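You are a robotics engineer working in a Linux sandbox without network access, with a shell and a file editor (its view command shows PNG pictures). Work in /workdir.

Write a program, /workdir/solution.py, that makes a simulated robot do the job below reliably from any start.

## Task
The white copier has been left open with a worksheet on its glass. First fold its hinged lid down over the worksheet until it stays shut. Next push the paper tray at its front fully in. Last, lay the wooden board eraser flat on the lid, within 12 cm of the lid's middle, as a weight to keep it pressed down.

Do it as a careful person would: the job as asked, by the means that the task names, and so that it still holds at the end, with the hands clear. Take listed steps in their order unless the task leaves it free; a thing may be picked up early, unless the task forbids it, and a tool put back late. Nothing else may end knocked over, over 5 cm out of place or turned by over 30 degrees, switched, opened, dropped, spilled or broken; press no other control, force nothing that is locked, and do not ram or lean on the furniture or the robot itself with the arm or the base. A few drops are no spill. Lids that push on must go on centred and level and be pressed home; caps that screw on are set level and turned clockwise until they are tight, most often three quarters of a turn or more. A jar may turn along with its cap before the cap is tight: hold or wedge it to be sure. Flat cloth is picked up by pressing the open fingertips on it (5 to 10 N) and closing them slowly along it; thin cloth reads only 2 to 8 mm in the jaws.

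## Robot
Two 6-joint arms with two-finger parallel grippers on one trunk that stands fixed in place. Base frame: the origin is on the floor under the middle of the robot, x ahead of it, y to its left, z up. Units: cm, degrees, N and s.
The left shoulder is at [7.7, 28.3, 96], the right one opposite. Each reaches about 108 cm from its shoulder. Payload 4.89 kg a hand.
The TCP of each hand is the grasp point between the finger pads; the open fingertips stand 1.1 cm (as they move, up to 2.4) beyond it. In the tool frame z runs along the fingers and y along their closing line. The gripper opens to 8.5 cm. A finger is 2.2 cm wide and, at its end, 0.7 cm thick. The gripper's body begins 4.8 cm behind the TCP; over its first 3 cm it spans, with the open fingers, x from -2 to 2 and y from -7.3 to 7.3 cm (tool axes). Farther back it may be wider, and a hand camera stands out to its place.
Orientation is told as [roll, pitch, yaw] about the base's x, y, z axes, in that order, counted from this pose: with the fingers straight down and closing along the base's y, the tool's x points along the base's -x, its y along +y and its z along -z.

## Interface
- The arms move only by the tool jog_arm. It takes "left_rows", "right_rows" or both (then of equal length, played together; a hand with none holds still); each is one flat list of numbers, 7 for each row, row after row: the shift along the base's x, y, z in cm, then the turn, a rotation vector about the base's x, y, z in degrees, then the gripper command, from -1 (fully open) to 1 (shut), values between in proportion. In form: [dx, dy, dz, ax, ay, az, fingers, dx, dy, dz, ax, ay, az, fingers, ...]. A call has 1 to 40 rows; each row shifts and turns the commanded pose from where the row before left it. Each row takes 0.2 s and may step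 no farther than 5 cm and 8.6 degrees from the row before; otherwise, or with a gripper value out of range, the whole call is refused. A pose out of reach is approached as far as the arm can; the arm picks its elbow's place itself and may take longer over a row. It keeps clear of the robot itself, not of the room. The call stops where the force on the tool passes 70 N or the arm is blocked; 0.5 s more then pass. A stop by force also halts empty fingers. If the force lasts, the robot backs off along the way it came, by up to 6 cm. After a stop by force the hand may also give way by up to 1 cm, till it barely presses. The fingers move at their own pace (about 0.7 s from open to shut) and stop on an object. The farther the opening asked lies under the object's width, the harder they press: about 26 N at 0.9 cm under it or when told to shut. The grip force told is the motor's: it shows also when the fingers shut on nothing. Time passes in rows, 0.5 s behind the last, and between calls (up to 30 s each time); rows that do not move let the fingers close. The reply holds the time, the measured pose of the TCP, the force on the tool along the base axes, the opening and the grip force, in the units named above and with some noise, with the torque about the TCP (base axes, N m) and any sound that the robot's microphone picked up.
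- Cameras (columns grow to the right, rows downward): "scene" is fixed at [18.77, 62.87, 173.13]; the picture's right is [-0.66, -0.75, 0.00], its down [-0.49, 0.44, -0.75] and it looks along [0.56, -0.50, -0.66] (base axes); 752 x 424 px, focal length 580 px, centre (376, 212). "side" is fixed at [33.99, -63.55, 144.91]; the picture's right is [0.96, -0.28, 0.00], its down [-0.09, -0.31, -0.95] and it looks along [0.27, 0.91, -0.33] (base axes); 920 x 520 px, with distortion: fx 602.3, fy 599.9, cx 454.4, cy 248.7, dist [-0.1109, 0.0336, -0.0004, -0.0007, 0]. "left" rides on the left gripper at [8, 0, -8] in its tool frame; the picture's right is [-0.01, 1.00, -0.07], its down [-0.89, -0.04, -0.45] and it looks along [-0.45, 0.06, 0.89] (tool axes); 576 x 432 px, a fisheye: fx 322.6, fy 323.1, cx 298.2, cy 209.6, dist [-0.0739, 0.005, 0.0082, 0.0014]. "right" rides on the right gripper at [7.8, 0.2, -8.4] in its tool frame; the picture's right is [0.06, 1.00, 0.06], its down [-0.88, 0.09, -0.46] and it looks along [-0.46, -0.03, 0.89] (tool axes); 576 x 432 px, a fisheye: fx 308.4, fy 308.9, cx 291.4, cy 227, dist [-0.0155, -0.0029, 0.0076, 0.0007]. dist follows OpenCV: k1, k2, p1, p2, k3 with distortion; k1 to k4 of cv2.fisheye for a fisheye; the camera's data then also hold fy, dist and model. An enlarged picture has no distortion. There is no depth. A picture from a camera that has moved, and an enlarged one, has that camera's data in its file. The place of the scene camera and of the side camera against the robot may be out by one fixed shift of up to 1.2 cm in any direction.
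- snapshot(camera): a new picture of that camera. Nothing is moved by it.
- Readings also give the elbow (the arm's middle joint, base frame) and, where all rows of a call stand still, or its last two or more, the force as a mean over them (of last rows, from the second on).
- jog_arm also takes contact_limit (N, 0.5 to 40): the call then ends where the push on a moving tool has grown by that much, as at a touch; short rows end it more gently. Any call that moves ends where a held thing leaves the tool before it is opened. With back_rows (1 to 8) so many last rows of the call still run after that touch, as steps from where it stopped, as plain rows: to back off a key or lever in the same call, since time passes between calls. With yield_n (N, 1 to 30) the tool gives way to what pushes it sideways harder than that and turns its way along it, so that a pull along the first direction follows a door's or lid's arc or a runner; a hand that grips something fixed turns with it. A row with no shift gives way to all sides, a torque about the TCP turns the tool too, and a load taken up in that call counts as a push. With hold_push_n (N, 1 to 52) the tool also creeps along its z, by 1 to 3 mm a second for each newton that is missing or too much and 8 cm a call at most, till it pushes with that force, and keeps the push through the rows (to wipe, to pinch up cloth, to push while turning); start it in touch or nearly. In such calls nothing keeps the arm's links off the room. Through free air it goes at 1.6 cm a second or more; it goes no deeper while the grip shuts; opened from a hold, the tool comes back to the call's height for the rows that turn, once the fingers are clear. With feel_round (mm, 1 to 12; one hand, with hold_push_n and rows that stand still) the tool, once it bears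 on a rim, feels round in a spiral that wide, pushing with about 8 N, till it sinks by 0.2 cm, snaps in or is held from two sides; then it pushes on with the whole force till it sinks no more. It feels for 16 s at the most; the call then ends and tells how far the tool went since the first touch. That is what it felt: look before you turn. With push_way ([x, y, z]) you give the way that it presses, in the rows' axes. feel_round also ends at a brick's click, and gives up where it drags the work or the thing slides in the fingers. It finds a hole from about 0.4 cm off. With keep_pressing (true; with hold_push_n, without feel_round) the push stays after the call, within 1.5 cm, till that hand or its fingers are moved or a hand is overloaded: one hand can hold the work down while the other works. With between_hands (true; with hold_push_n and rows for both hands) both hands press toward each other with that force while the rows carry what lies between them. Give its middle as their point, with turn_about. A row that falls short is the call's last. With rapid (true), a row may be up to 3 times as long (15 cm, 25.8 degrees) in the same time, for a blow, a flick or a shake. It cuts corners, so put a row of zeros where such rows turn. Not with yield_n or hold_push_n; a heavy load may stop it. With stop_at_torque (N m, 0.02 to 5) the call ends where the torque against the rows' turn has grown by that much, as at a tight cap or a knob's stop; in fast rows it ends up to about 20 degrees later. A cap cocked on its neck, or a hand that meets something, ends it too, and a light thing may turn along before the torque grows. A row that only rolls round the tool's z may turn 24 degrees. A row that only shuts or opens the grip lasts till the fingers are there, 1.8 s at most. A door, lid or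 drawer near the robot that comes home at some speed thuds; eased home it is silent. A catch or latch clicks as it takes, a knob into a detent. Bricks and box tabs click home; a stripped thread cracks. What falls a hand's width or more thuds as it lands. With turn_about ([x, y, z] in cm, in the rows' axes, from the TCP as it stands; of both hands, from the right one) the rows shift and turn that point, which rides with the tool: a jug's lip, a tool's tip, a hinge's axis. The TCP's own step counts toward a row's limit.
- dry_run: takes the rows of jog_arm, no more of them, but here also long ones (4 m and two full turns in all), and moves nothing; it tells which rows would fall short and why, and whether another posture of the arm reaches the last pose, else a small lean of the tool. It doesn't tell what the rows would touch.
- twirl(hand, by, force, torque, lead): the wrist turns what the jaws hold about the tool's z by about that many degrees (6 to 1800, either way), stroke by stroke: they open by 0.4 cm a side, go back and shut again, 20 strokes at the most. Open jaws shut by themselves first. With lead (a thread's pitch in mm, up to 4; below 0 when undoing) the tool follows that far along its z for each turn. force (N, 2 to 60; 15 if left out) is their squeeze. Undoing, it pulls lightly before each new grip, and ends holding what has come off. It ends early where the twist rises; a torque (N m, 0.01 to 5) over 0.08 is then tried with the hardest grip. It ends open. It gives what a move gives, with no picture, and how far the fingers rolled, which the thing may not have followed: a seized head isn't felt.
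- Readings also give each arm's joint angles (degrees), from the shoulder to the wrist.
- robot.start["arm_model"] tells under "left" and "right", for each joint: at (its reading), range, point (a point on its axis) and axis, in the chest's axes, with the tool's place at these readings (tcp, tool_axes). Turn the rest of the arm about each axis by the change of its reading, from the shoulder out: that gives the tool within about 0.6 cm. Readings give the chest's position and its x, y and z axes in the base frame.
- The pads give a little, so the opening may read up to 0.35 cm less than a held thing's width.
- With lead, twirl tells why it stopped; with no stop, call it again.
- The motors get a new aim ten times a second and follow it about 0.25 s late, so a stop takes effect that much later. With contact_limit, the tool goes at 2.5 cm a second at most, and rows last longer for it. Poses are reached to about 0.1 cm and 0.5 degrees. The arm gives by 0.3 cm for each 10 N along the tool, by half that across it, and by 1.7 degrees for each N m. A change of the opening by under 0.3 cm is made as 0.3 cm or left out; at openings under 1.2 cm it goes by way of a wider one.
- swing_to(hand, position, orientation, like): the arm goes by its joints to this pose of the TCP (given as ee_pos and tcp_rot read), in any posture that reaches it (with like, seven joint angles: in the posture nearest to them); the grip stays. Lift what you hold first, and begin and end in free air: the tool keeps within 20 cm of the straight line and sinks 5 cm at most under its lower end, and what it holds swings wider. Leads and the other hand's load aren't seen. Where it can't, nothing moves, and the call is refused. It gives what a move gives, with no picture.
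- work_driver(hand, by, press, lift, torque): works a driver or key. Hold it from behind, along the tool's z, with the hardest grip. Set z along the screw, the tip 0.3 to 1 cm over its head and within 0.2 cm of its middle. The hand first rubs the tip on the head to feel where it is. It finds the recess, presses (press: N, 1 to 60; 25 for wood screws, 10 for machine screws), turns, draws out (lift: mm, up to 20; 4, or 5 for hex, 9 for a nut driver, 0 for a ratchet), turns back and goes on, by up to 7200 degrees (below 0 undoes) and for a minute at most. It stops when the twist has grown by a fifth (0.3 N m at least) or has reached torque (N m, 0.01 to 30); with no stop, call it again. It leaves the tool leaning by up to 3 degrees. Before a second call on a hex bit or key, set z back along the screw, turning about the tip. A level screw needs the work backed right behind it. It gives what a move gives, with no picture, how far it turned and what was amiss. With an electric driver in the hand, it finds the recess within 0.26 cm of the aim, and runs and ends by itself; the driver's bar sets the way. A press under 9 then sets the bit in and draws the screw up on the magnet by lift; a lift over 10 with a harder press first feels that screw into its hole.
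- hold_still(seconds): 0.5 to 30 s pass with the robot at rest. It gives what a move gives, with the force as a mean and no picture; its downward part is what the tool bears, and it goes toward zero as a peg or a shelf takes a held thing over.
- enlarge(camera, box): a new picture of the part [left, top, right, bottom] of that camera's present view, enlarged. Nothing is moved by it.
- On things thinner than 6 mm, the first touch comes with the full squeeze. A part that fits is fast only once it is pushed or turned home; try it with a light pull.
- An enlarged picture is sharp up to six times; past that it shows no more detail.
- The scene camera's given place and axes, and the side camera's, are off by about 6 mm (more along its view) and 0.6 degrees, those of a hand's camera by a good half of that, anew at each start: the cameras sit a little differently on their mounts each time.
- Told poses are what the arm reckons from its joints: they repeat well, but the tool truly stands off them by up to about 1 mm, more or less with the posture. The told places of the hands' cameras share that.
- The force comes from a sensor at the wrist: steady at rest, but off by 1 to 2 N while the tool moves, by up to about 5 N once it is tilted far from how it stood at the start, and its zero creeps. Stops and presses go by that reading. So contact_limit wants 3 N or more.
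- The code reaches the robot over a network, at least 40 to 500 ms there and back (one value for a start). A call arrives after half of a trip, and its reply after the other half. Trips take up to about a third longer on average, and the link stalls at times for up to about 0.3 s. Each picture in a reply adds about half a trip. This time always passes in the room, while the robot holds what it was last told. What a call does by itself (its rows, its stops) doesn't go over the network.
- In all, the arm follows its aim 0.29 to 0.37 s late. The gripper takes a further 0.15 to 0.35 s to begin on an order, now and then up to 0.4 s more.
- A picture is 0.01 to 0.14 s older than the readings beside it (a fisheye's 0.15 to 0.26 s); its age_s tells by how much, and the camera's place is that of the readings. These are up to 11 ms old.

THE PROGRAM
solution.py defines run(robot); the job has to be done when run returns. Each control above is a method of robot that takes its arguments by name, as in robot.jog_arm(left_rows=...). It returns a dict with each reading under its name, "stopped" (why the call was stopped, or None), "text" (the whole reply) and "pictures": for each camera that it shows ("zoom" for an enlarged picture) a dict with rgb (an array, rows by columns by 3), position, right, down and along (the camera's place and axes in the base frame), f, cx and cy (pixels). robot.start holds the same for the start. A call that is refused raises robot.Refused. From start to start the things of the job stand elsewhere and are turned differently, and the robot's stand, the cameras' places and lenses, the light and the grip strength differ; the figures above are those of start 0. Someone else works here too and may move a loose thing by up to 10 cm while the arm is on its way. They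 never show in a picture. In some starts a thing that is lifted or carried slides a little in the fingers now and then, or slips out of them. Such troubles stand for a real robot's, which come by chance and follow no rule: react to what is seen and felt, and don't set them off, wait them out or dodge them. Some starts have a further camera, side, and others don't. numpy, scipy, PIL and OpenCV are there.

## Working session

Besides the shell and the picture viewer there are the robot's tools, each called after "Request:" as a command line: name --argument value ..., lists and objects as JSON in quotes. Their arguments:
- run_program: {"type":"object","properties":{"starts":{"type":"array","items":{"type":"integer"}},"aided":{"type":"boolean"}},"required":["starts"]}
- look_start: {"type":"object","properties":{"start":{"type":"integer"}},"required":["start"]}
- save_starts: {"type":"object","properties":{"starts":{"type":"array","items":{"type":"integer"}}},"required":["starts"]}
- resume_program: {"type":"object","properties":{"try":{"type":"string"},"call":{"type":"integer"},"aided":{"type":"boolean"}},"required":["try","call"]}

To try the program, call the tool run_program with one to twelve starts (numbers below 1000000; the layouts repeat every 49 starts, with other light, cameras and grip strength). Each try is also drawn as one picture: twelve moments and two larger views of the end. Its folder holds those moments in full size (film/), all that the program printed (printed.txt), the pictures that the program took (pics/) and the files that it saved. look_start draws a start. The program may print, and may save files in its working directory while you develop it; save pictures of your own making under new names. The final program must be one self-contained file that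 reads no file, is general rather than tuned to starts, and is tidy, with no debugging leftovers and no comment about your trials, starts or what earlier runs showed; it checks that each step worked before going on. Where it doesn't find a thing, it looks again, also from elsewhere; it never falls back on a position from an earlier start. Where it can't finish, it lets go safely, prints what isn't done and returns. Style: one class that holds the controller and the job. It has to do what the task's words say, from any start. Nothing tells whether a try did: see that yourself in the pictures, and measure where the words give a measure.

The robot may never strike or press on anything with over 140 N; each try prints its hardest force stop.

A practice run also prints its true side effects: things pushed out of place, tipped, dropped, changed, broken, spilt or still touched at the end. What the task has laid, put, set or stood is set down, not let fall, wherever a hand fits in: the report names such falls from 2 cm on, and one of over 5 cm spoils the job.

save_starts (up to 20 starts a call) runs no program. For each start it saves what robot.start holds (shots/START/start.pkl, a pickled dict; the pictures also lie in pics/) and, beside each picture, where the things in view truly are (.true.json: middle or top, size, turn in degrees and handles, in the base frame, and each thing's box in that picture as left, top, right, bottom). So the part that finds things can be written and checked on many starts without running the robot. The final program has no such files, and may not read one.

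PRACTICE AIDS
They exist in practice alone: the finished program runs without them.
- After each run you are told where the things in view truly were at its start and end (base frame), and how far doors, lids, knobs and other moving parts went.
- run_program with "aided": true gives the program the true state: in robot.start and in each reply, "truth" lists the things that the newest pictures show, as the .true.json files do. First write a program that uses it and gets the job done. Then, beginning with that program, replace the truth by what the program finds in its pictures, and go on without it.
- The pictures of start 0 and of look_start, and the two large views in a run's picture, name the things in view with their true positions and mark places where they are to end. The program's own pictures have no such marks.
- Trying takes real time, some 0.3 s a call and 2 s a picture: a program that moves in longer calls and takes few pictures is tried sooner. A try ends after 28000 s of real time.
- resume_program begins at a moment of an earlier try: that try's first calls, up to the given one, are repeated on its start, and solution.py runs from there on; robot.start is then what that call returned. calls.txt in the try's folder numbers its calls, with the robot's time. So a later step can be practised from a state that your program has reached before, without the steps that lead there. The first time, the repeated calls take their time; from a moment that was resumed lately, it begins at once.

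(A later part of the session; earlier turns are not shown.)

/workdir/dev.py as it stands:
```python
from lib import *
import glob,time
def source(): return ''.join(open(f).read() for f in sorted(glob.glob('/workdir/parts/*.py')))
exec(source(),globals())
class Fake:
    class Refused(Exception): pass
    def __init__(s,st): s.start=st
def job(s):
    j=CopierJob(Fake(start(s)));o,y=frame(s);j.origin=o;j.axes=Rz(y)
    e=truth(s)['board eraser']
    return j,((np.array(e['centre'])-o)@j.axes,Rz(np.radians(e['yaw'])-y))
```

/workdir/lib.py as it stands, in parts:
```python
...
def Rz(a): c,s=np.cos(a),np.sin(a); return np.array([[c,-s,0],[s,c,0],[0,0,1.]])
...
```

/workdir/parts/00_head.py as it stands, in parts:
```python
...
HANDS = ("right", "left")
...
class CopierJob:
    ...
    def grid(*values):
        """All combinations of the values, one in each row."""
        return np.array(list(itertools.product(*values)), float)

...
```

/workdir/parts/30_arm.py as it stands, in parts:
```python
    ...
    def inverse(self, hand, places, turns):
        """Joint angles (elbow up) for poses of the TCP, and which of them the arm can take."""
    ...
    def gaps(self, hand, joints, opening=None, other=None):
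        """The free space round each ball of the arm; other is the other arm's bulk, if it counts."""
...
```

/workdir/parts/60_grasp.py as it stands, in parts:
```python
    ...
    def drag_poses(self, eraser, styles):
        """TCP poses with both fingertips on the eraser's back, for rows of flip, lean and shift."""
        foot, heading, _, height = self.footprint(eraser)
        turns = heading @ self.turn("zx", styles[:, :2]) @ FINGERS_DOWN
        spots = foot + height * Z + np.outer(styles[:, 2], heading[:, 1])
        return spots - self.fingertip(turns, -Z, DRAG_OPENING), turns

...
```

Request:
run_program --starts '[1,30]' --aided true

```text
start 1: the program ran to its end; ended at 107 s after 32 calls; force stops 0; side effects: none; picture: runs/006_start1/film.png
truly, at the start (base frame, cm): copier lid middle [82.4, -30.0, 102.6], turned to 52.5 degrees (shut 0.0, open 80.0); copier paper tray middle [62.3, -27.9, 80.5], slid to 10.0 (shut 0.0, open 22.0); board eraser middle [74.0, -55.8, 81.2], turned 62.0 degrees
truly, at the end (base frame, cm): copier lid middle [77.6, -30.5, 90.8], turned to -0.0 degrees (shut 0.0, open 80.0); copier paper tray middle [72.2, -26.8, 80.5], slid to 0.0 (shut 0.0, open 22.0); board eraser middle [77.6, -30.2, 93.4], turned 62.0 degrees; sums worksheet middle [75.6, -30.5, 89.4], its own corners [[83.8, -14.9, 89.3], [62.5, -18.7, 89.3], [67.4, -46.1, 89.3], [88.7, -42.3, 89.4]], 100% lying open; copier middle [74.0, -26.6, 84.4], turned -84.0 degrees; stack of copier paper middle [72.8, -26.8, 80.8], turned -84.0 degrees; copier power key middle [76.6, -9.1, 89.7], slid to -0.0 (shut 0.0, open 0.3); copier copy key middle [67.2, -10.1, 89.7], slid to -0.0 (shut 0.0, open 0.3); copier plug middle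 [97.8, -54.3, 89.5], turned -84.0 degrees; copier cord middle [95.3, -50.6, 81.0]; yarn cake middle [72.5, -26.3, 52.3]; yarn basket middle [78.2, -25.7, 60.6], turned -84.0 degrees; yarn cake middle [71.2, -13.9, 52.3]; yarn cake middle [73.8, -38.7, 52.3]; pocket paint case middle [66.1, 9.2, 80.9], turned -84.0 degrees; pencil box middle [80.7, 9.3, 82.4], turned -84.0 degrees
truly, parts that move: copier lid turns from 0 (shut) to 80 (open) degrees: 52.5 at the start, -0 to 52.5 on the way, -0 at the end; copier paper tray slides from 0 (shut) to 220 (open) mm: 100 at the start, -0 to 100 on the way, 0 at the end; copier power key slides from 0 (shut) to 3 (open) mm: -0 at the start, -0 to -0 on the way, -0 at the end; copier copy key slides from 0 (shut) to 3 (open) mm: -0 at the start, -0 to -0 on the way, -0 at the end
  2.7 r 4 [-62.62  -5.66  45.91] F [ 0.2 -0.2  0.1] op 0.0 gap 7.76
  plan 25 0.2s room 3.87
  8.5 r 21 [-12.23  -4.01  26.13] F [-1.   0.2  0.4] op 0.0 gap 3.91
  16.0 r 32 [-26.83  -3.99   4.27] F [-0.6  0.4  6. ] op 0.0 gap 1.68
  20.5 r 19 [-26.83  -4.03   2.6 ] F [-1.7 -0.   1.4] op 0.0 gap -0.06 stopped in row 18 (right hand): the force on the tool changed by as mu
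  23.2 r 10 [-26.8   -4.03   2.6 ] F [-0.5 -0.   1.3] op 0.0 gap 0.03 stopped in row 9 (right hand): the force on the tool changed by as muc
  26.1 r 9 [-27.73  -3.96   9.58] F [-1.5 -0.4 -0.2] op 0.0 gap 7.01
felt -0.013064076546498882
TRAY
  29.6 l 4 [-50.28  26.49  38.55] F [-0.2 -0.1  0.3] op 0.0 gap 8.22
  plan 31 0.3s room 2.57
  37.0 l 28 [-51.84   1.3  -10.06] F [-0.9  0.4  1. ] op 0.0 gap 2.59
  44.1 l 30 [-38.96   1.41 -10.94] F [-4.1  0.4  0.7] op 0.0 gap -1.91
  48.3 l 14 [-37.4    1.44 -10.92] F [-4.2 -0.1  0.2] op 0.0 gap -1.89 stopped in row 14 (left hand): the force on the tool changed by as muc
  50.8 l 7 [-37.37   1.44 -10.92] F [-24.5   2.5   0.4] op 0.0 gap -1.89
  53.3 l 7 [-41.39   1.45 -10.93] F [-1.7  0.7  0.9] op 0.0 gap -1.81
eraser [-20.55 -29.01 -10.5 ] 56 0
PICK right [ 0.  0. -3.  0.  0.  0.] 6.3
  56.6 r 4 [-27.73  -3.95   9.57] F [-1.4 -0.3 -0.4] op 6.35 gap 7.05
  plan 26 0.2s room 1.80
  63.7 r 27 [-20.83 -28.84  -4.73] F [0.  0.2 0.3] op 6.35 gap 2.25
eraser [-20.55 -29.01 -10.5 ] 56 0
  65.6 r 1 [-20.74 -28.86  -4.72] F [-0.4  0.2  0.4] op 6.35 gap 2.20
  69.1 r 12 [-20.68 -28.97  -9.18] F [-0.8 -0.3  0.2] op 6.35 gap 1.84
  72.4 r 9 [-20.69 -28.98  -9.17] F [-0.2 -0.2 -0.1] op 4.68 gap 1.90
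  74.3 r 4 [-20.69 -28.98  -9.17] F [-0.2 -0.1  0.1] op 4.68 gap 1.93
  77.2 r 9 [-20.69 -28.9   -4.74] F [-0.5  0.1 -0.9] op 4.68 gap 2.16
  plan 16 0.1s room 1.56
  93.4 r 32 [-14.44  -3.95   6.42] F [-0.1  0.1 -0.8] op 4.68 gap 3.38
held [-0.    0.    1.29] [-0.05 -0.02  1.32] 2
  95.4 r 2 [-14.43  -3.97   5.55] F [-1.   0.3 -0.8] op 4.68 gap 2.68
  100.7 r 26 [-14.35  -4.01   3.15] F [0.1 0.7 1.2] op 4.68 gap 0.17 stopped in row 22 (right hand): the force on the tool changed by as mu
  104.4 r 9 [-14.35  -4.01   3.15] F [0.1 0.5 0.2] op 7.07 gap 0.16
  106.7 r 6 [-14.35  -4.02   7.54] F [-0.1  0.9 -0.2] op 7.07 gap 5.96
eraser [-14.29  -3.92   1.7 ] 56 0

start 30: the program ran to its end; ended at 47 s after 14 calls; force stops 0; side effects: none; picture: runs/006_start30/film.png
truly, at the start (base frame, cm): copier lid middle [92.6, -16.1, 102.9], turned to 48.3 degrees (shut 0.0, open 80.0); copier paper tray middle [73.3, -13.1, 81.6], slid to 10.0 (shut 0.0, open 22.0); board eraser middle [88.5, -39.0, 82.3], turned 13.0 degrees
truly, at the end (base frame, cm): copier lid middle [88.5, -16.3, 91.9], turned to -0.0 degrees (shut 0.0, open 80.0); copier paper tray middle [83.3, -12.4, 81.6], slid to 0.0 (shut 0.0, open 22.0); board eraser middle [88.5, -39.0, 82.3], turned 13.0 degrees; stack of copier paper middle [83.9, -12.4, 81.9], turned -86.0 degrees; copier copy key middle [78.9, 4.5, 90.7], slid to -0.0 (shut 0.0, open 0.3); sums worksheet middle [86.6, -16.2, 90.4], its own corners [[95.4, -0.9, 90.4], [74.0, -3.9, 90.4], [77.8, -31.5, 90.4], [99.2, -28.6, 90.4]], 100% lying open; copier middle [85.1, -12.3, 85.5], turned -86.0 degrees; copier power key middle [88.4, 5.1, 90.7], slid to -0.0 (shut 0.0, open 0.3); yarn cake middle [83.6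, -11.9, 53.4]; yarn basket middle [89.3, -11.5, 61.6], turned -86.0 degrees; yarn cake middle [84.4, -24.4, 53.4]; yarn cake middle [82.7, 0.5, 53.3]; pocket paint case middle [78.5, 23.8, 82.0], turned -86.0 degrees
truly, parts that move: copier lid turns from 0 (shut) to 80 (open) degrees: 48.3 at the start, -0 to 48.3 on the way, -0 at the end; copier paper tray slides from 0 (shut) to 220 (open) mm: 100 at the start, -0 to 100 on the way, 0 at the end; copier power key slides from 0 (shut) to 3 (open) mm: -0 at the start, -0 to -0 on the way, -0 at the end; copier copy key slides from 0 (shut) to 3 (open) mm: -0 at the start, -0 to -0 on the way, -0 at the end
  2.6 r 4 [-67.8  -15.22  38.51] F [ 0.1  0.1 -0.1] op 0.0 gap 8.20
  plan 29 0.3s room 4.19
  8.3 r 21 [-13.92  -4.02  25.25] F [-2.  -1.2  1.1] op 0.0 gap 4.20
  15.2 r 30 [-26.82  -4.02   4.34] F [-2.  -0.9  7.5] op 0.0 gap 1.73
  19.6 r 19 [-26.85  -4.01   2.54] F [-1.6 -0.8  2.2] op 0.0 gap -0.09 stopped in row 18 (right hand): the force on the tool changed by as mu
  22.5 r 10 [-26.81  -3.99   2.54] F [-2.3 -1.4  4.9] op 0.0 gap -0.08 stopped in row 10 (right hand): the force on the tool changed by as mu
  25.2 r 9 [-27.78  -4.05   9.47] F [-2.5 -1.1  0.6] op 0.0 gap 6.34
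felt -0.07212202832941728
TRAY
  plan 17 0.1s room 2.11
  31.2 r 18 [-51.85   0.04  -9.59] F [-2.2 -0.9  1.2] op 0.0 gap 3.97
  37.9 r 29 [-39.19   0.01 -10.47] F [-7.8 -0.9  0.9] op 0.0 gap -1.65
  41.6 r 14 [-37.95   0.04 -10.46] F [-4.9 -1.7  1.5] op 0.0 gap -1.64 stopped in row 14 (right hand): the force on the tool changed by as mu
  43.7 r 8 [-37.88   0.   -10.45] F [-4.3 -1.7  1.3] op 0.0 gap -1.63 stopped in row 7 (right hand): the force on the tool changed by as muc
  46.0 r 7 [-42.85  -0.02 -10.48] F [-3.6 -2.   1.2] op 0.0 gap -1.44
eraser [-15.9  -26.86 -10.5 ] 9 0
Traceback (most recent call last):
  File "solution.py", line 738, in run
    j.shut_lid();print('TRAY');j.push_tray();j.lay_eraser()
                                             ~~~~~~~~~~~~^^
  File "solution.py", line 693, in lay_eraser
    raise RuntimeError("no hand fits in beside the eraser")
RuntimeError: no hand fits in beside the eraser
```

```bash
cd /workdir && cat > g7.py <<'E'
from dev import *
names=['up']*5+['elb']+['fore']*10+['w1']*3+['w2']*2+['w3']*4+[n for n in ['tip','pad','pad2','spr','palm','base']+['cpl']*5 for _ in range(4)]+['cam','brk']+['blk']*4
for s,poses in ((30,[(-15.9,-26.9,9),(-21,-30.6,-30),(-21,-30.6,45)]),(9,[(-11.1,-31.8,1),(-21,-29.5,0)]),(21,[(-9.1,-29.2,-89)]),(12,[(-15.6,-26.3,6)])):
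  j,e=job(s)
  for x,y,a in poses:
    e=(np.array([x,y,-10.5]),Rz(np.radians(a)))
    for h in HANDS:
      for f in (-90,90):
        st=j.grid([f],range(-40,41,10),[0]);p,R=j.drag_poses(e,st);q,ok=j.inverse(h,p,R);g=j.gaps(h,q,5.)
        if ok.any(): print(s,(x,y,a),h[0],f,' '.join('%d:%.1f%s'%(t[1],gg.min(),names[gg.argmin()]) if o else '-' for t,gg,o in zip(st,g,ok)))
E
python3 g7.py
```

```text
30 (-15.9, -26.9, 9) r -90 -40:-6.8cam -30:-4.6cam -20:-2.5cam -10:-0.7cam 0:-0.9w1 10:-3.8w1 20:-7.6w1 30:-11.2w1 40:-14.6w1
30 (-15.9, -26.9, 9) r 90 -40:-3.8blk -30:-2.2blk -20:-0.8blk -10:0.3blk 0:-0.9w1 10:-3.8w1 20:-7.6w1 30:-11.2w1 40:-14.6w1
30 (-21, -30.6, -30) r -90 -40:-4.0cam -30:-3.2cam -20:-2.1cam -10:-1.3w1 0:-3.8w1 10:-6.2w1 20:-9.2w1 30:-12.0w1 40:-14.6w1
30 (-21, -30.6, -30) r 90 -40:-1.8blk -30:0.1blk -20:1.6blk -10:-1.3w1 0:-3.8w1 10:-6.2w1 20:-9.2w1 30:-12.0w1 40:-14.6w1
30 (-21, -30.6, 45) r -90 -40:-1.0cam -30:-1.3cam -20:-0.6cam -10:-1.7w1 0:-3.8w1 10:-6.0w1 20:-8.9w1 30:-11.8w1 -
30 (-21, -30.6, 45) r 90 -40:-0.8blk -30:0.9blk -20:1.0w1 -10:-1.7w1 0:-3.8w1 10:-6.0w1 20:-8.9w1 30:-11.8w1 -
9 (-11.1, -31.8, 1) r -90 - - - - 0:-7.7w1 10:-10.7w1 20:-14.7w1 30:-18.3w1 40:-21.7w1
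9 (-11.1, -31.8, 1) r 90 - - - - 0:-7.7w1 10:-10.7w1 20:-14.7w1 30:-18.3w1 40:-21.7w1
9 (-21, -29.5, 0) r -90 -40:-6.6cam -30:-4.4cam -20:-2.3cam -10:-2.6w1 0:-5.6w1 10:-8.7w1 20:-12.5w1 30:-16.1w1 40:-19.4w1
9 (-21, -29.5, 0) r 90 -40:-2.6blk -30:-1.3blk -20:0.3blk -10:-2.6w1 0:-5.6w1 10:-8.7w1 20:-12.5w1 30:-16.1w1 40:-19.4w1
9 (-21, -29.5, 0) l -90 -40:-6.8cam - - - - - - - -
9 (-21, -29.5, 0) l 90 -40:-2.6blk - - - - - - - -
21 (-9.1, -29.2, -89) r -90 - - - - - - - 30:-0.3w1 40:-0.4w1
21 (-9.1, -29.2, -89) r 90 - - - - - - - 30:-0.3w1 40:-0.4w1
12 (-15.6, -26.3, 6) l -90 -40:-6.4cam -30:-4.1cam -20:-2.0cam -10:-0.2cam - - - - -
12 (-15.6, -26.3, 6) l 90 -40:-3.8blk -30:-2.2blk -20:-0.8blk -10:0.3blk - - - - -
```

```bash
cd /workdir && ls && wc -l parts/*.py *.py && cat parts/00_head.py parts/30_arm.py
```

```text
aided_tail.py
base.py
dev.py
g1.py
g2.py
g3.py
g4.py
g5.py
g6.py
g7.py
kin.py
lib.py
mont.py
parts
pics
runs
shots
solution.py
start0
summ.py
v
  104 parts/00_head.py
  119 parts/30_arm.py
  193 parts/40_motion.py
   53 parts/50_copier_steps.py
   81 parts/60_grasp.py
  146 parts/70_eraser_steps.py
   44 aided_tail.py
   38 base.py
   11 dev.py
   10 g1.py
   14 g2.py
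   28 g3.py
   16 g4.py
    8 g5.py
   14 g6.py
   10 g7.py
   11 kin.py
   62 lib.py
   16 mont.py
  740 solution.py
   16 summ.py
 1734 total
"""Shut the copier's lid, push its paper tray in and lay the board eraser on the lid.

The copier is found in the pictures, and all planning is done in its own frame: the origin is on
the lid's hinge, x runs from the copier's front to its back, y to the left and z up (cm, degrees).
"""
import itertools

import cv2
import numpy as np
from scipy.ndimage import map_coordinates
from scipy.optimize import least_squares, minimize
from scipy.spatial.transform import Rotation

X, Y, Z = np.eye(3)
HANDS = ("right", "left")
FINGERS_DOWN = np.diag([-1.0, 1.0, -1.0])

# The arms and their grippers.
UPPER_ARM, FOREARM, WRIST_ASIDE, WRIST_AHEAD, TOOL_LENGTH = 42.5, 39.2, 13.4, 10.0, 24.2
JOINTS_LOW = np.array([-160.0, -50.0, 16.0, -55.0, 35.0, -170.0])
JOINTS_HIGH = np.array([160.0, 105.0, 146.0, 260.0, 135.0, 170.0])
CM_PER_DEGREE = np.array([1.2, 1.2, 0.9, 0.45, 0.4, 0.15])
WIDE_OPEN = 8.5
HALF_FINGER = 1.1
DRAG_OPENING = 5.0

# The copier's build.
DECK_Z = -2.45
GLASS = (-23.9, -1.4, -19.0, 11.0)
COPY_KEY = np.array([-22.5, 17.2, -1.8])
LID_LENGTH, LID_THICKNESS, LID_SIDES = 28.6, 1.8, (-21.0, 13.0)
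LID_MIDDLE = np.array([-14.4, -4.0, 0.0])
TRAY_FRONT_X, TRAY_HALF_WIDTH = -34.0, 12.6
TRAY_HANDLE = np.array([-35.6, 0.0, -10.5])
SHELF_Z = -12.2
STRIP = (-27.3, 2.5, -33.7, -21.0)  # the free shelf top to the right of the copier

# What stands round it, as boxes: x from, to, y from, to, z from, to.
COPIER_BOX = (-29.2, 1.0, -21.0, 21.0, -40.0, 0.0)
ROOM = np.array([
    COPIER_BOX,
    (-36.0, -28.0, -13.0, 13.0, -9.3, -8.6),       # output shelf
    (-29.5, 9.0, -33.7, 45.0, -200.0, -13.7),      # shelf, lowered to let the fingertips near
    (-29.0, 9.0, 23.0, 200.0, -200.0, 6.0),        # things on the left
    (3.0, 90.0, -200.0, 200.0, -200.0, 200.0),     # back wall
    (-0.5, 9.0, -34.0, -25.0, -20.0, 4.5),         # plug
    (-1.5, 9.0, 42.0, 200.0, 14.0, 200.0),         # picture on the back wall
    (-58.0, 90.0, -200.0, -42.7, -200.0, 200.0),   # side wall
    (-42.3, -6.2, -60.0, -39.8, 26.4, 200.0),      # pictures on the side wall
    (-34.0, -15.0, -60.0, -34.5, -200.0, -12.5),   # bag
    (-74.0, 0.0, -200.0, -48.0, -200.0, 200.0),    # window bay
    (-92.0, 0.0, -200.0, -62.0, -200.0, 200.0),
    (-200.0, 0.0, -200.0, -80.0, -200.0, 200.0),
])
TRUNK = np.array([(-16.0, 19.0, -58.0, 58.0, 0.0, 82.0), (-19.0, 0.0, -9.0, 9.0, 0.0, 190.0)])

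# The eraser: a wooden block on a felt pad.
ERASER = np.array([11.0, 4.6, 3.4])
FELT, EDGE_RADIUS = 1.2, 0.5


class CopierJob:
    """The controller of both arms and the job that they do."""

    def __init__(self, robot):
        self.robot = robot
        self.reading = robot.start
        self.origin, self.axes = np.zeros(3), np.eye(3)
        chest = np.array(robot.start["chest position"])
        self.base = {h: chest + robot.start["arm_model"][h]["point"][0] for h in HANDS}
        self.opening = {h: min(robot.start[h + "_opening"], WIDE_OPEN) for h in HANDS}
        self.asked = dict(self.opening)
        self.mount = {}
        for hand in HANDS:
            picture, (place, turn) = robot.start["pictures"][hand], self.pose(hand)
            self.mount[hand] = ((picture["position"] - place) @ turn, picture["along"] @ turn)
        self.camera_error = {name: np.zeros(6) for name in robot.start["pictures"]}
        self.lid_angle = self.tray_out = 0.0
        self.held, self.loose = {}, []
        self.random = np.random.default_rng(0)

    # ---------------------------------------------------------------- geometry

    @staticmethod
    def turn(axes, degrees):
        """Rotation matrices for turns about the named fixed axes, in their order."""
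        return Rotation.from_euler(axes, degrees, degrees=True).as_matrix()

    @staticmethod
    def grid(*values):
        """All combinations of the values, one in each row."""
        return np.array(list(itertools.product(*values)), float)

    @staticmethod
    def box_distance(points, boxes):
        """The signed distance from each point to the nearest of the boxes."""
        x, y, z = np.moveaxis(points, -1, 0).astype(np.float32, order="C")
        nearest = np.full(x.shape, np.inf, np.float32)
        for x0, x1, y0, y1, z0, z1 in np.asarray(boxes, np.float32):
            out = [np.maximum(lo - v, v - hi) for v, lo, hi in ((x, x0, x1), (y, y0, y1), (z, z0, z1))]
            inside = np.minimum(np.maximum(np.maximum(out[0], out[1]), out[2]), 0)
            nearest = np.minimum(nearest, np.sqrt(sum(np.maximum(o, 0) ** 2 for o in out)) + inside)
        return nearest.astype(float)

    # ---------------------------------------------------------------- the arms' model

    def pose(self, hand):
        """The TCP's measured place and axes."""
        place = (np.array(self.reading[hand + "_ee_pos"]) - self.origin) @ self.axes
        return place, self.axes.T @ self.turn("xyz", self.reading[hand + "_tcp_rot"]) @ FINGERS_DOWN

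    def joints(self, hand):
        return np.delete(np.array(self.reading[hand + "_joint angles"], float), 2)

    def force(self, hand):
        return np.array(self.reading[hand + "_ft_force"]) @ self.axes

    def forward(self, hand, joints):
        """For rows of joint angles: the TCP's places and axes, and balls that fill the arm."""
        side = 1 if hand == "right" else -1
        pan, lift, bend, nod, swing, roll = np.radians(np.atleast_2d(joints)).T[..., None]
        out = (np.cos(pan) * X + side * np.sin(pan) * Y) @ self.axes
        inward = side * np.cross(Z, out)
        base = (self.base[hand] - self.origin) @ self.axes
        upper = UPPER_ARM * (np.sin(lift) * out + np.cos(lift) * Z)
        fore = FOREARM * (np.sin(lift + bend) * out + np.cos(lift + bend) * Z)
        ahead = np.cos(nod - lift - bend) * out + np.sin(nod - lift - bend) * Z
        z = np.cos(swing) * inward + side * np.sin(swing) * np.cross(inward, ahead)
        x = -np.cos(roll) * ahead - side * np.sin(roll) * np.cross(z, ahead)
        elbow, wrist = base + upper, base + upper + fore
        centre = wrist + WRIST_ASIDE * inward + WRIST_AHEAD * ahead
        balls = [(base + 13.8 * inward + t * upper, 5.8) for t in (0, 0.25, 0.5, 0.75, 1)]
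        balls += [(elbow + 2 * inward, 5.8)]
        balls += [(elbow + 0.7 * inward + t * fore, 4.1) for t in np.linspace(0.15, 1, 10)]
        balls += [(wrist + t * inward, 4.0) for t in (-1.5, 5, 9)]
        balls += [(centre - t * ahead, 4.0) for t in (12, 6)]
        balls += [(centre + t * z, 4.0) for t in (-2, 3, 8, 11.5)]
        return (centre + TOOL_LENGTH * z, np.stack([x, np.cross(z, x), z], -1),
                np.stack([b[0] for b in balls], 1), np.array([b[1] for b in balls]))

    def inverse(self, hand, places, turns):
        """Joint angles (elbow up) for poses of the TCP, and which of them the arm can take."""
        side = 1 if hand == "right" else -1
        places = np.atleast_2d(places)
        turns = self.axes @ np.broadcast_to(turns, (len(places), 3, 3))
        x, z = turns[..., 0], turns[..., 2]
        centre = places @ self.axes.T + self.origin - self.base[hand] - TOOL_LENGTH * z
        aside = WRIST_ASIDE / np.hypot(centre[:, 0], centre[:, 1])
        pan = side * np.arctan2(centre[:, 1], centre[:, 0]) - np.arcsin(np.minimum(aside, 1))
        out = np.outer(np.cos(pan), X) + np.outer(side * np.sin(pan), Y)
        inward = side * np.cross(Z, out)
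        ahead = side * np.cross(z, inward)
        ahead /= np.linalg.norm(ahead, axis=1, keepdims=True) + 1e-9
        wrist = centre - WRIST_AHEAD * ahead
        far, high = (wrist * out).sum(1), wrist[:, 2]
        cosine = (far ** 2 + high ** 2 - UPPER_ARM ** 2 - FOREARM ** 2) / (2 * UPPER_ARM * FOREARM)
        bend = np.arccos(np.clip(cosine, -1, 1))
        lift = np.arctan2(far, high) - np.arctan2(FOREARM * np.sin(bend), UPPER_ARM + FOREARM * np.cos(bend))
        nod = lift + bend + np.arctan2(ahead[:, 2], (ahead * out).sum(1))
        swing = np.arccos(np.clip((z * inward).sum(1), -1, 1))
        roll = side * np.arctan2((np.cross(x, ahead) * z).sum(1), -(x * ahead).sum(1))
        joints = np.degrees(np.stack([pan, lift, bend, nod, swing, roll], 1))
        return joints, (aside < 0.6) & np.all((joints > JOINTS_LOW) & (joints < JOINTS_HIGH), 1)

    @staticmethod
    def finger_reach(opening):
        """How far the fingertips stand beyond the TCP."""
        return np.sqrt(5.75 ** 2 - (opening / 2 - 0.57) ** 2) - 3.3

    def hand_balls(self, hand, opening):
        """Balls (x, y, z, radius in the tool frame) that outline the gripper and what it holds."""
        half, tip = opening / 2, self.finger_reach(opening)
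        swung = np.arccos((half - 0.57) / 5.75) - 0.872
        knuckle = np.array([3.06 + 3.18 * np.cos(swung - 0.13), -8.35 + 3.18 * np.sin(swung - 0.13)])
        joint = np.array([half + 2.55, tip - 5.1])
        quarter = [(HALF_FINGER, half + 0.75, tip, 0), (0.6, half + 1.0, tip - 1.3, 0.45),
                   (0.7, half + 1.1, tip - 3.3, 0.5), (1.35, half + 0.75, tip - 4.45, 0.6),
                   (0, 1.2, -6.6, 2.0), (0.8, 2.0, -8.8, 2.3)]
        quarter += [(0.85, *(joint + t * (knuckle - joint)), 0.62) for t in np.linspace(0, 1, 5)]
        balls = [(a * x, b * y, z, r) for x, y, z, r in quarter for a in (-1, 1) for b in (-1, 1)]
        lens, along = self.mount[hand]
        balls += [(*(lens - 1.9 * along), 2.1), (5.8, 0, -11.2, 1.3)]
        balls += [(-4.5, y, z, 1.3) for y in (-1.4, 1.4) for z in (-9.0, -11.6)]
        if hand in self.held:
            middle, axes = self.held[hand]
            outline = self.grid((-1, -0.5, 0, 0.5, 1), (-1, 1), (-1, 1)) * ERASER / 2
            balls += [(*point, 0) for point in middle + outline @ axes.T]
        return np.array(balls)

    def bulk(self, hand, joints):
        """A coarse set of balls for a whole arm with its hand."""
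        place, turn, centres, radii = self.forward(hand, joints)
        ends = [place + turn @ point for point in ((0, 0, -4), self.mount[hand][0])]
        return np.concatenate([centres, np.stack(ends, 1)], 1), np.append(radii, (7.5, 3.5))

    def gaps(self, hand, joints, opening=None, other=None):
        """The free space round each ball of the arm; other is the other arm's bulk, if it counts."""
        place, turn, centres, radii = self.forward(hand, joints)
        balls = self.hand_balls(hand, self.opening[hand] if opening is None else opening)
        centres = np.concatenate([centres, place[:, None] + balls[:, :3] @ turn.transpose(0, 2, 1)], 1)
        tray = (TRAY_HANDLE[0] - self.tray_out, -28, -13, 13, SHELF_Z, -9.8)
        gaps = np.minimum(self.box_distance(centres, [*ROOM, tray, *([] if other is None else self.loose)]),
                          self.box_distance(centres @ self.axes.T + self.origin, TRUNK))
        if self.lid_angle:
            lid = (-LID_LENGTH - 1.5, 0, *LID_SIDES, -LID_THICKNESS - 0.5, 0.5)
            gaps = np.minimum(gaps, self.box_distance(centres @ self.turn("y", self.lid_angle), [lid]))
        gaps -= np.append(radii, balls[:, 3])
        if other is None:
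            return gaps
        (own, own_radii), (theirs, their_radii) = self.bulk(hand, joints), other
        flat = theirs.reshape(-1, 3)
        squares = (own ** 2).sum(-1)[..., None] + (flat ** 2).sum(-1) - 2 * own @ flat.T
        apart = (np.sqrt(np.maximum(squares, 0)) - np.tile(their_radii, len(theirs))).min(-1)
        return np.concatenate([gaps, apart - own_radii - 3.0], 1)

    def room_at(self, hand, places, turns, opening=None):
        """The least free space round the arm at each pose; far below zero where it can't reach."""
        joints, possible = self.inverse(hand, places, turns)
        room = np.full(len(joints), -99.0)
        if possible.any():
            room[possible] = self.gaps(hand, joints[possible], opening).min(1)
        return room
```

```bash
cd /workdir && cat parts/40_motion.py parts/50_copier_steps.py
```

```text
    # ---------------------------------------------------------------- planning and moving

    @staticmethod
    def other(hand):
        return "left" if hand == "right" else "right"

    @staticmethod
    def resample(path, spacing):
        """The path through joint space in even steps; the spacing may differ from leg to leg."""
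        legs = np.linalg.norm(np.diff(path, axis=0) * CM_PER_DEGREE, axis=1)
        along = np.append(0, np.cumsum(legs / spacing + 1e-9))
        marks = np.linspace(0, along[-1], int(np.ceil(along[-1])) + 2)
        return np.stack([np.interp(marks, along, angles) for angles in np.transpose(path)], 1)

    def relax(self, hand, path, other, berth):
        """Bend a path, with its ends fixed, till it keeps the berth from all things where it can."""
        first = path * CM_PER_DEGREE
        tangent = first[2:] - first[:-2]
        tangent /= np.linalg.norm(tangent, axis=1, keepdims=True) + 1e-9
        probes = np.vstack([np.zeros(6), 0.02 * np.eye(6)])

        def across(vectors):
            return vectors - tangent * (vectors * tangent).sum(1, keepdims=True)

        def crowding(joints):
            gaps = self.gaps(hand, joints, other=other)
            least = gaps.min(1)
            least -= 0.15 * np.log(np.exp((least[:, None] - gaps) / 0.15).sum(1))
            beyond = np.maximum(JOINTS_LOW - joints, 0) + np.maximum(joints - JOINTS_HIGH, 0)
            return (4 * np.maximum(2 - least, 0) ** 2 + 0.08 * np.maximum(berth - least, 0) ** 2
                    + (beyond ** 2).sum(1))

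        def cost(values):
            shift = across(values.reshape(-1, 6))
            tried = (first[1:-1] + shift)[:, None] + probes
            crowd = crowding(tried.reshape(-1, 6) / CM_PER_DEGREE).reshape(-1, 7)
            steps = np.diff(np.pad(shift, ((1, 1), (0, 0))), axis=0)
            slope = (crowd[:, 1:] - crowd[:, :1]) / 0.02 - np.diff(steps, axis=0) + 0.01 * shift
            return crowd[:, 0].sum() + 0.5 * (steps ** 2).sum() + 0.005 * (shift ** 2).sum(), across(slope).ravel()

        found = minimize(cost, np.zeros(tangent.size), jac=True, method="L-BFGS-B", options={"maxfun": 50})
        return (first + np.pad(across(found.x.reshape(-1, 6)), ((1, 1), (0, 0)))) / CM_PER_DEGREE

    def gate(self, hand, joints):
        """For a hand down beside the copier, the postures that lead it up and out over the lid."""
        place, turn = (value[0] for value in self.forward(hand, joints)[:2])
        if place[1] > LID_SIDES[0] or place[0] < -36 or place[2] > 12:
            return []
        way, possible = self.inverse(hand, [(*place[:2], max(place[2], 4)), (place[0] - 3, -18, 10)], turn)
        return list(way[possible])

    def plan(self, hand, goal, vias=None, berth=8.0):
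        """A clear path of joint angles from where the arm is to the goal."""
        start = self.joints(hand)
        other = self.bulk(self.other(hand), self.joints(self.other(hand)))
        enough = min(self.gaps(hand, [start, goal], other=other).min(), 1.8) - 0.3
        out, back = (self.gate(hand, start), self.gate(hand, goal)[::-1]) if vias is None else (list(vias), [])
        tried = []
        for attempt in range(8 if vias is None else 1):
            detour = ([start, *out][-1] + [*back, goal][0]) / 2 + self.random.normal(0, 12, 6) + (0, -25, 10, -15, 0, 0)
            middle = [np.clip(detour, JOINTS_LOW, JOINTS_HIGH)] if attempt else []
            path = self.relax(hand, self.resample([start, *out, *middle, *back, goal], 3.0), other, berth)
            tried.append((self.gaps(hand, self.resample(path, 0.7), other=other).min(), path))
            if tried[-1][0] >= enough:
                break
        room, path = max(tried, key=lambda option: option[0])
        if room < min(enough, 0.25):
            raise RuntimeError(f"the {hand} arm has no clear way")
        return path

    def rows(self, hand, places, turns):
        """The rows that take the hand from where it is through the poses."""
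        place, turn = self.pose(hand)
        turns = np.concatenate([[turn], np.broadcast_to(turns, (len(places), 3, 3))])
        shifts = np.diff(np.vstack([place, places]), axis=0)
        spins = Rotation.from_matrix(turns[1:] @ turns[:-1].transpose(0, 2, 1)).as_rotvec(degrees=True)
        grip = np.full(len(places), 1 - 2 * self.asked[hand] / WIDE_OPEN)
        return {hand + "_rows": np.column_stack([shifts @ self.axes.T, spins @ self.axes.T, grip]).ravel().tolist()}

    def jog(self, hand, places, turns, check=False, **options):
        """Go through the poses, a row for each. Returns why the arm was stopped, or None."""
        turns = np.broadcast_to(turns, (len(places), 3, 3))
        for part in np.array_split(np.arange(len(places)), -(-len(places) // 40)):
            rows = self.rows(hand, places[part], turns[part])
            if check and "fall short" in self.robot.dry_run(**rows)["text"]:
                return "the pose is out of reach"
            self.reading = self.robot.jog_arm(**rows, **options)
            self.opening[hand] = float(np.clip(self.reading[hand + "_opening"], 0, WIDE_OPEN))
            if self.reading["stopped"]:
                return self.reading["stopped"]
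        return None

    def follow(self, hand, path, **options):
        """Follow a path of joint angles, the slower the less room there is."""
        fine = self.resample(path, 0.5)
        places, turns = self.forward(hand, fine)[:2]
        legs = np.linalg.norm(np.diff(fine, axis=0) * CM_PER_DEGREE, axis=1) + 1e-6
        spins = np.degrees(Rotation.from_matrix(turns[1:] @ turns[:-1].transpose(0, 2, 1)).magnitude())
        travel = np.max([np.linalg.norm(np.diff(places, axis=0), axis=1), spins / 2.1, legs / 1.6], 0)
        pace = np.clip(0.45 * self.gaps(hand, fine).min(1)[1:], 0.5, 3.2)
        return self.jog(hand, *self.forward(hand, self.resample(fine, pace * legs / travel)[1:])[:2],
                        check=True, **options)

    def go_joints(self, hand, goal):
        stopped = self.follow(hand, self.plan(hand, goal))
        if stopped or np.linalg.norm(self.pose(hand)[0] - self.forward(hand, goal)[0][0]) > 1.5:
            raise RuntimeError(f"the {hand} arm did not arrive ({stopped})")

    def go(self, hand, place, turn):
        """Take the hand to a pose through free air."""
        self.go_joints(hand, self.inverse(hand, place, turn)[0][0])

    def between(self, start, end, count):
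        """So many poses on the straight way from one pose to another, without the first."""
        share = np.arange(1, count + 1)[:, None] / count
        spin = Rotation.from_matrix(end[1] @ start[1].T).as_rotvec()
        return start[0] + share * (end[0] - start[0]), Rotation.from_rotvec(share * spin).as_matrix() @ start[1]

    def line(self, hand, place, turn=None, step=0.8, **options):
        """Move straight to a pose, by step cm a row. Returns why the arm was stopped, or None."""
        start = self.pose(hand)
        turn = start[1] if turn is None else turn
        spin = np.degrees(Rotation.from_matrix(turn @ start[1].T).magnitude())
        count = int(max(np.linalg.norm(place - start[0]), spin / 2.5) / step) + 1
        return self.jog(hand, *self.between(start, (place, turn), count), **options)

    def shift(self, hand, by, **options):
        return self.line(hand, self.pose(hand)[0] + by, **options)

    def set_jaws(self, hand, opening, rows=1):
        """Ask for an opening, reached evenly over so many rows, and wait for the fingers."""
        if abs(opening - self.asked[hand]) < 0.05:
            return
        ramp = np.append(np.linspace(self.opening[hand], opening, rows + 1)[1:], [opening] * 3)
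        self.asked[hand] = opening
        flat = np.column_stack([np.zeros((len(ramp), 6)), 1 - 2 * ramp / WIDE_OPEN]).ravel().tolist()
        self.reading = self.robot.jog_arm(**{hand + "_rows": flat})
        self.opening[hand] = float(np.clip(self.reading[hand + "_opening"], 0, WIDE_OPEN))

    def make_way(self, hand, postures):
        """Park the other arm where it is well clear of these postures of the working one."""
        idle = self.other(hand)
        needed, now = self.bulk(hand, postures), self.joints(idle)
        room_only = self.gaps(idle, now).shape[1]
        if self.gaps(idle, now, other=needed)[:, room_only:].min() > 7:
            return
        spots = np.array([(pan, lift, bend, lift + bend, 90, np.clip(now[5], -60, 60)) for pan, lift, bend
                          in self.grid(np.arange(-90, 51, 10), (-28, -15), (70, 90, 110))])
        both = self.bulk(hand, np.vstack([postures, self.joints(hand)]))
        merit = np.minimum(self.gaps(idle, spots, other=both).min(1), 14)
        merit -= 0.02 * np.linalg.norm((spots - now) * CM_PER_DEGREE, axis=1)
        self.go_joints(idle, spots[merit.argmax()])

    def fingertip(self, turns, toward, opening=0.0):
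        """From the TCP to the part of the fingertips that leads in a direction."""
        lead = np.clip(12 * (toward @ turns), -1, 1) * (HALF_FINGER, 0 if opening else 0.7, 0)
        return np.einsum("...ij,...j->...i", turns, lead + self.finger_reach(opening) * Z)

    def best_stroke(self, strokes, toward, least):
        """Of strokes (fingertip places, tool axes, drawback) the roomiest: hand, TCP places, axes."""
        options = []
        for hand, (tips, turns, drawback) in itertools.product(HANDS, strokes):
            turns = np.broadcast_to(turns, (len(tips), 3, 3))
            places = tips - self.fingertip(turns, toward)
            joints, possible = self.inverse(hand, places, turns)
            if possible.all():
                gaps = self.gaps(hand, joints, 0.0)
                arm_room = gaps[:, :len(self.forward(hand, joints[0])[3])].min()
                slack = np.minimum(joints - JOINTS_LOW, JOINTS_HIGH - joints).min()
                merit = 3 * min(gaps.min(), 1.1) + 0.3 * min(arm_room, 7) + 0.06 * min(slack, 12) - drawback
                if gaps.min() > least:
                    options.append((merit + 0.3 * (hand == "right"), hand, places, turns))
        if not options:
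            raise RuntimeError("neither arm reaches there")
        return max(options, key=lambda option: option[0])[1:]

    def begin_stroke(self, hand, places, turns):
        self.make_way(hand, self.inverse(hand, places, turns)[0])
        self.set_jaws(hand, 0.0)
        self.go(hand, places[0], turns[0])

    def press_home(self, hand, way, home):
        """Press along a way till it gives no more; returns how far short of home the tip stands."""
        for limit in (12, 22, 32, 40):
            place, turn = self.pose(hand)
            short = home - (place + self.fingertip(turn, way)) @ way
            self.shift(hand, (short + 0.6 + limit / 25) * way, step=0.15, contact_limit=limit)
            place, turn = self.pose(hand)
            before, short = short, home - (place + self.fingertip(turn, way)) @ way
            if short < -0.8 or (short < 0.6 and before - short < 0.15):
                break
        return short

    # ---------------------------------------------------------------- the lid and the tray

    def lid_stroke(self, start_angle):
        """The hand and the poses that lead the lid's free edge down along its arc."""
        angles = np.radians(np.linspace(start_angle, 3, int(start_angle / 2) + 2))
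        arc = (LID_LENGTH - 2.3) * np.stack([-np.cos(angles), 0 * angles, np.sin(angles)], 1)
        strokes = [(arc + (LID_MIDDLE[1] + aside) * Y, self.turn("yz", (slope - 90, yaw)) @ FINGERS_DOWN,
                    abs(slope - 55) / 30 + abs(yaw) / 25 + abs(aside) / 15)
                   for slope, yaw, aside in self.grid(range(25, 76, 10), range(-45, 46, 15), (-8, 0, 8))]
        angle, self.lid_angle = self.lid_angle, 0.0
        try:
            return self.best_stroke(strokes, -Z, 0.6)
        finally:
            self.lid_angle = angle

    def shut_lid(self):
        """Fold the lid down with the closed fingertips and press it home."""
        hand, places, turns = self.lid_stroke(min(self.lid_angle + 11, 86))
        self.begin_stroke(hand, places, turns)
        stopped = self.jog(hand, places[1:], turns[1:])
        short = np.inf if stopped else self.press_home(hand, -Z, -LID_MIDDLE[2])
        self.shift(hand, 3 * Z if stopped else 7 * Z - X)
        if abs(short) > 0.8:
            raise RuntimeError("the lid did not come to rest at its shut height")
        self.lid_angle = 0.0
        self.felt_height = self.origin[2] + short
        self.fit_copier()

    def tray_stroke(self):
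        """The hand and the poses that push the tray in by its handle."""
        left = np.linspace(1, 0, 6)
        strokes = []
        for spin, slope, steeper, yaw in self.grid(range(-150, 181, 30), (15, 25, 35), (0, 15, 30), range(-60, 61, 15)):
            tips = TRAY_HANDLE - np.outer(left, (self.tray_out + 4, 0, steeper / 60))
            turns = self.turn("zyz", [(spin, slope + steeper * share - 90, yaw) for share in left]) @ FINGERS_DOWN
            strokes.append((tips, turns, steeper / 50 + abs(yaw) / 50 + abs(np.sin(np.radians(spin))) / 2))
        out, self.tray_out = self.tray_out, -3.0
        try:
            return self.best_stroke(strokes, X, 0.3)
        finally:
            self.tray_out = out

    def push_tray(self):
        """Push the tray in by its handle till it stands against its stop."""
        hand, places, turns = self.tray_stroke()
        self.begin_stroke(hand, places, turns)
        self.line(hand, places[-1] - 0.8 * X, turns[-1], step=0.45, contact_limit=35)
        short = self.press_home(hand, X, TRAY_HANDLE[0])
        self.shift(hand, -5 * X)
        if abs(short) > 0.7:
            raise RuntimeError("the tray did not stop at its shut place")
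        self.tray_out = 0.0
```

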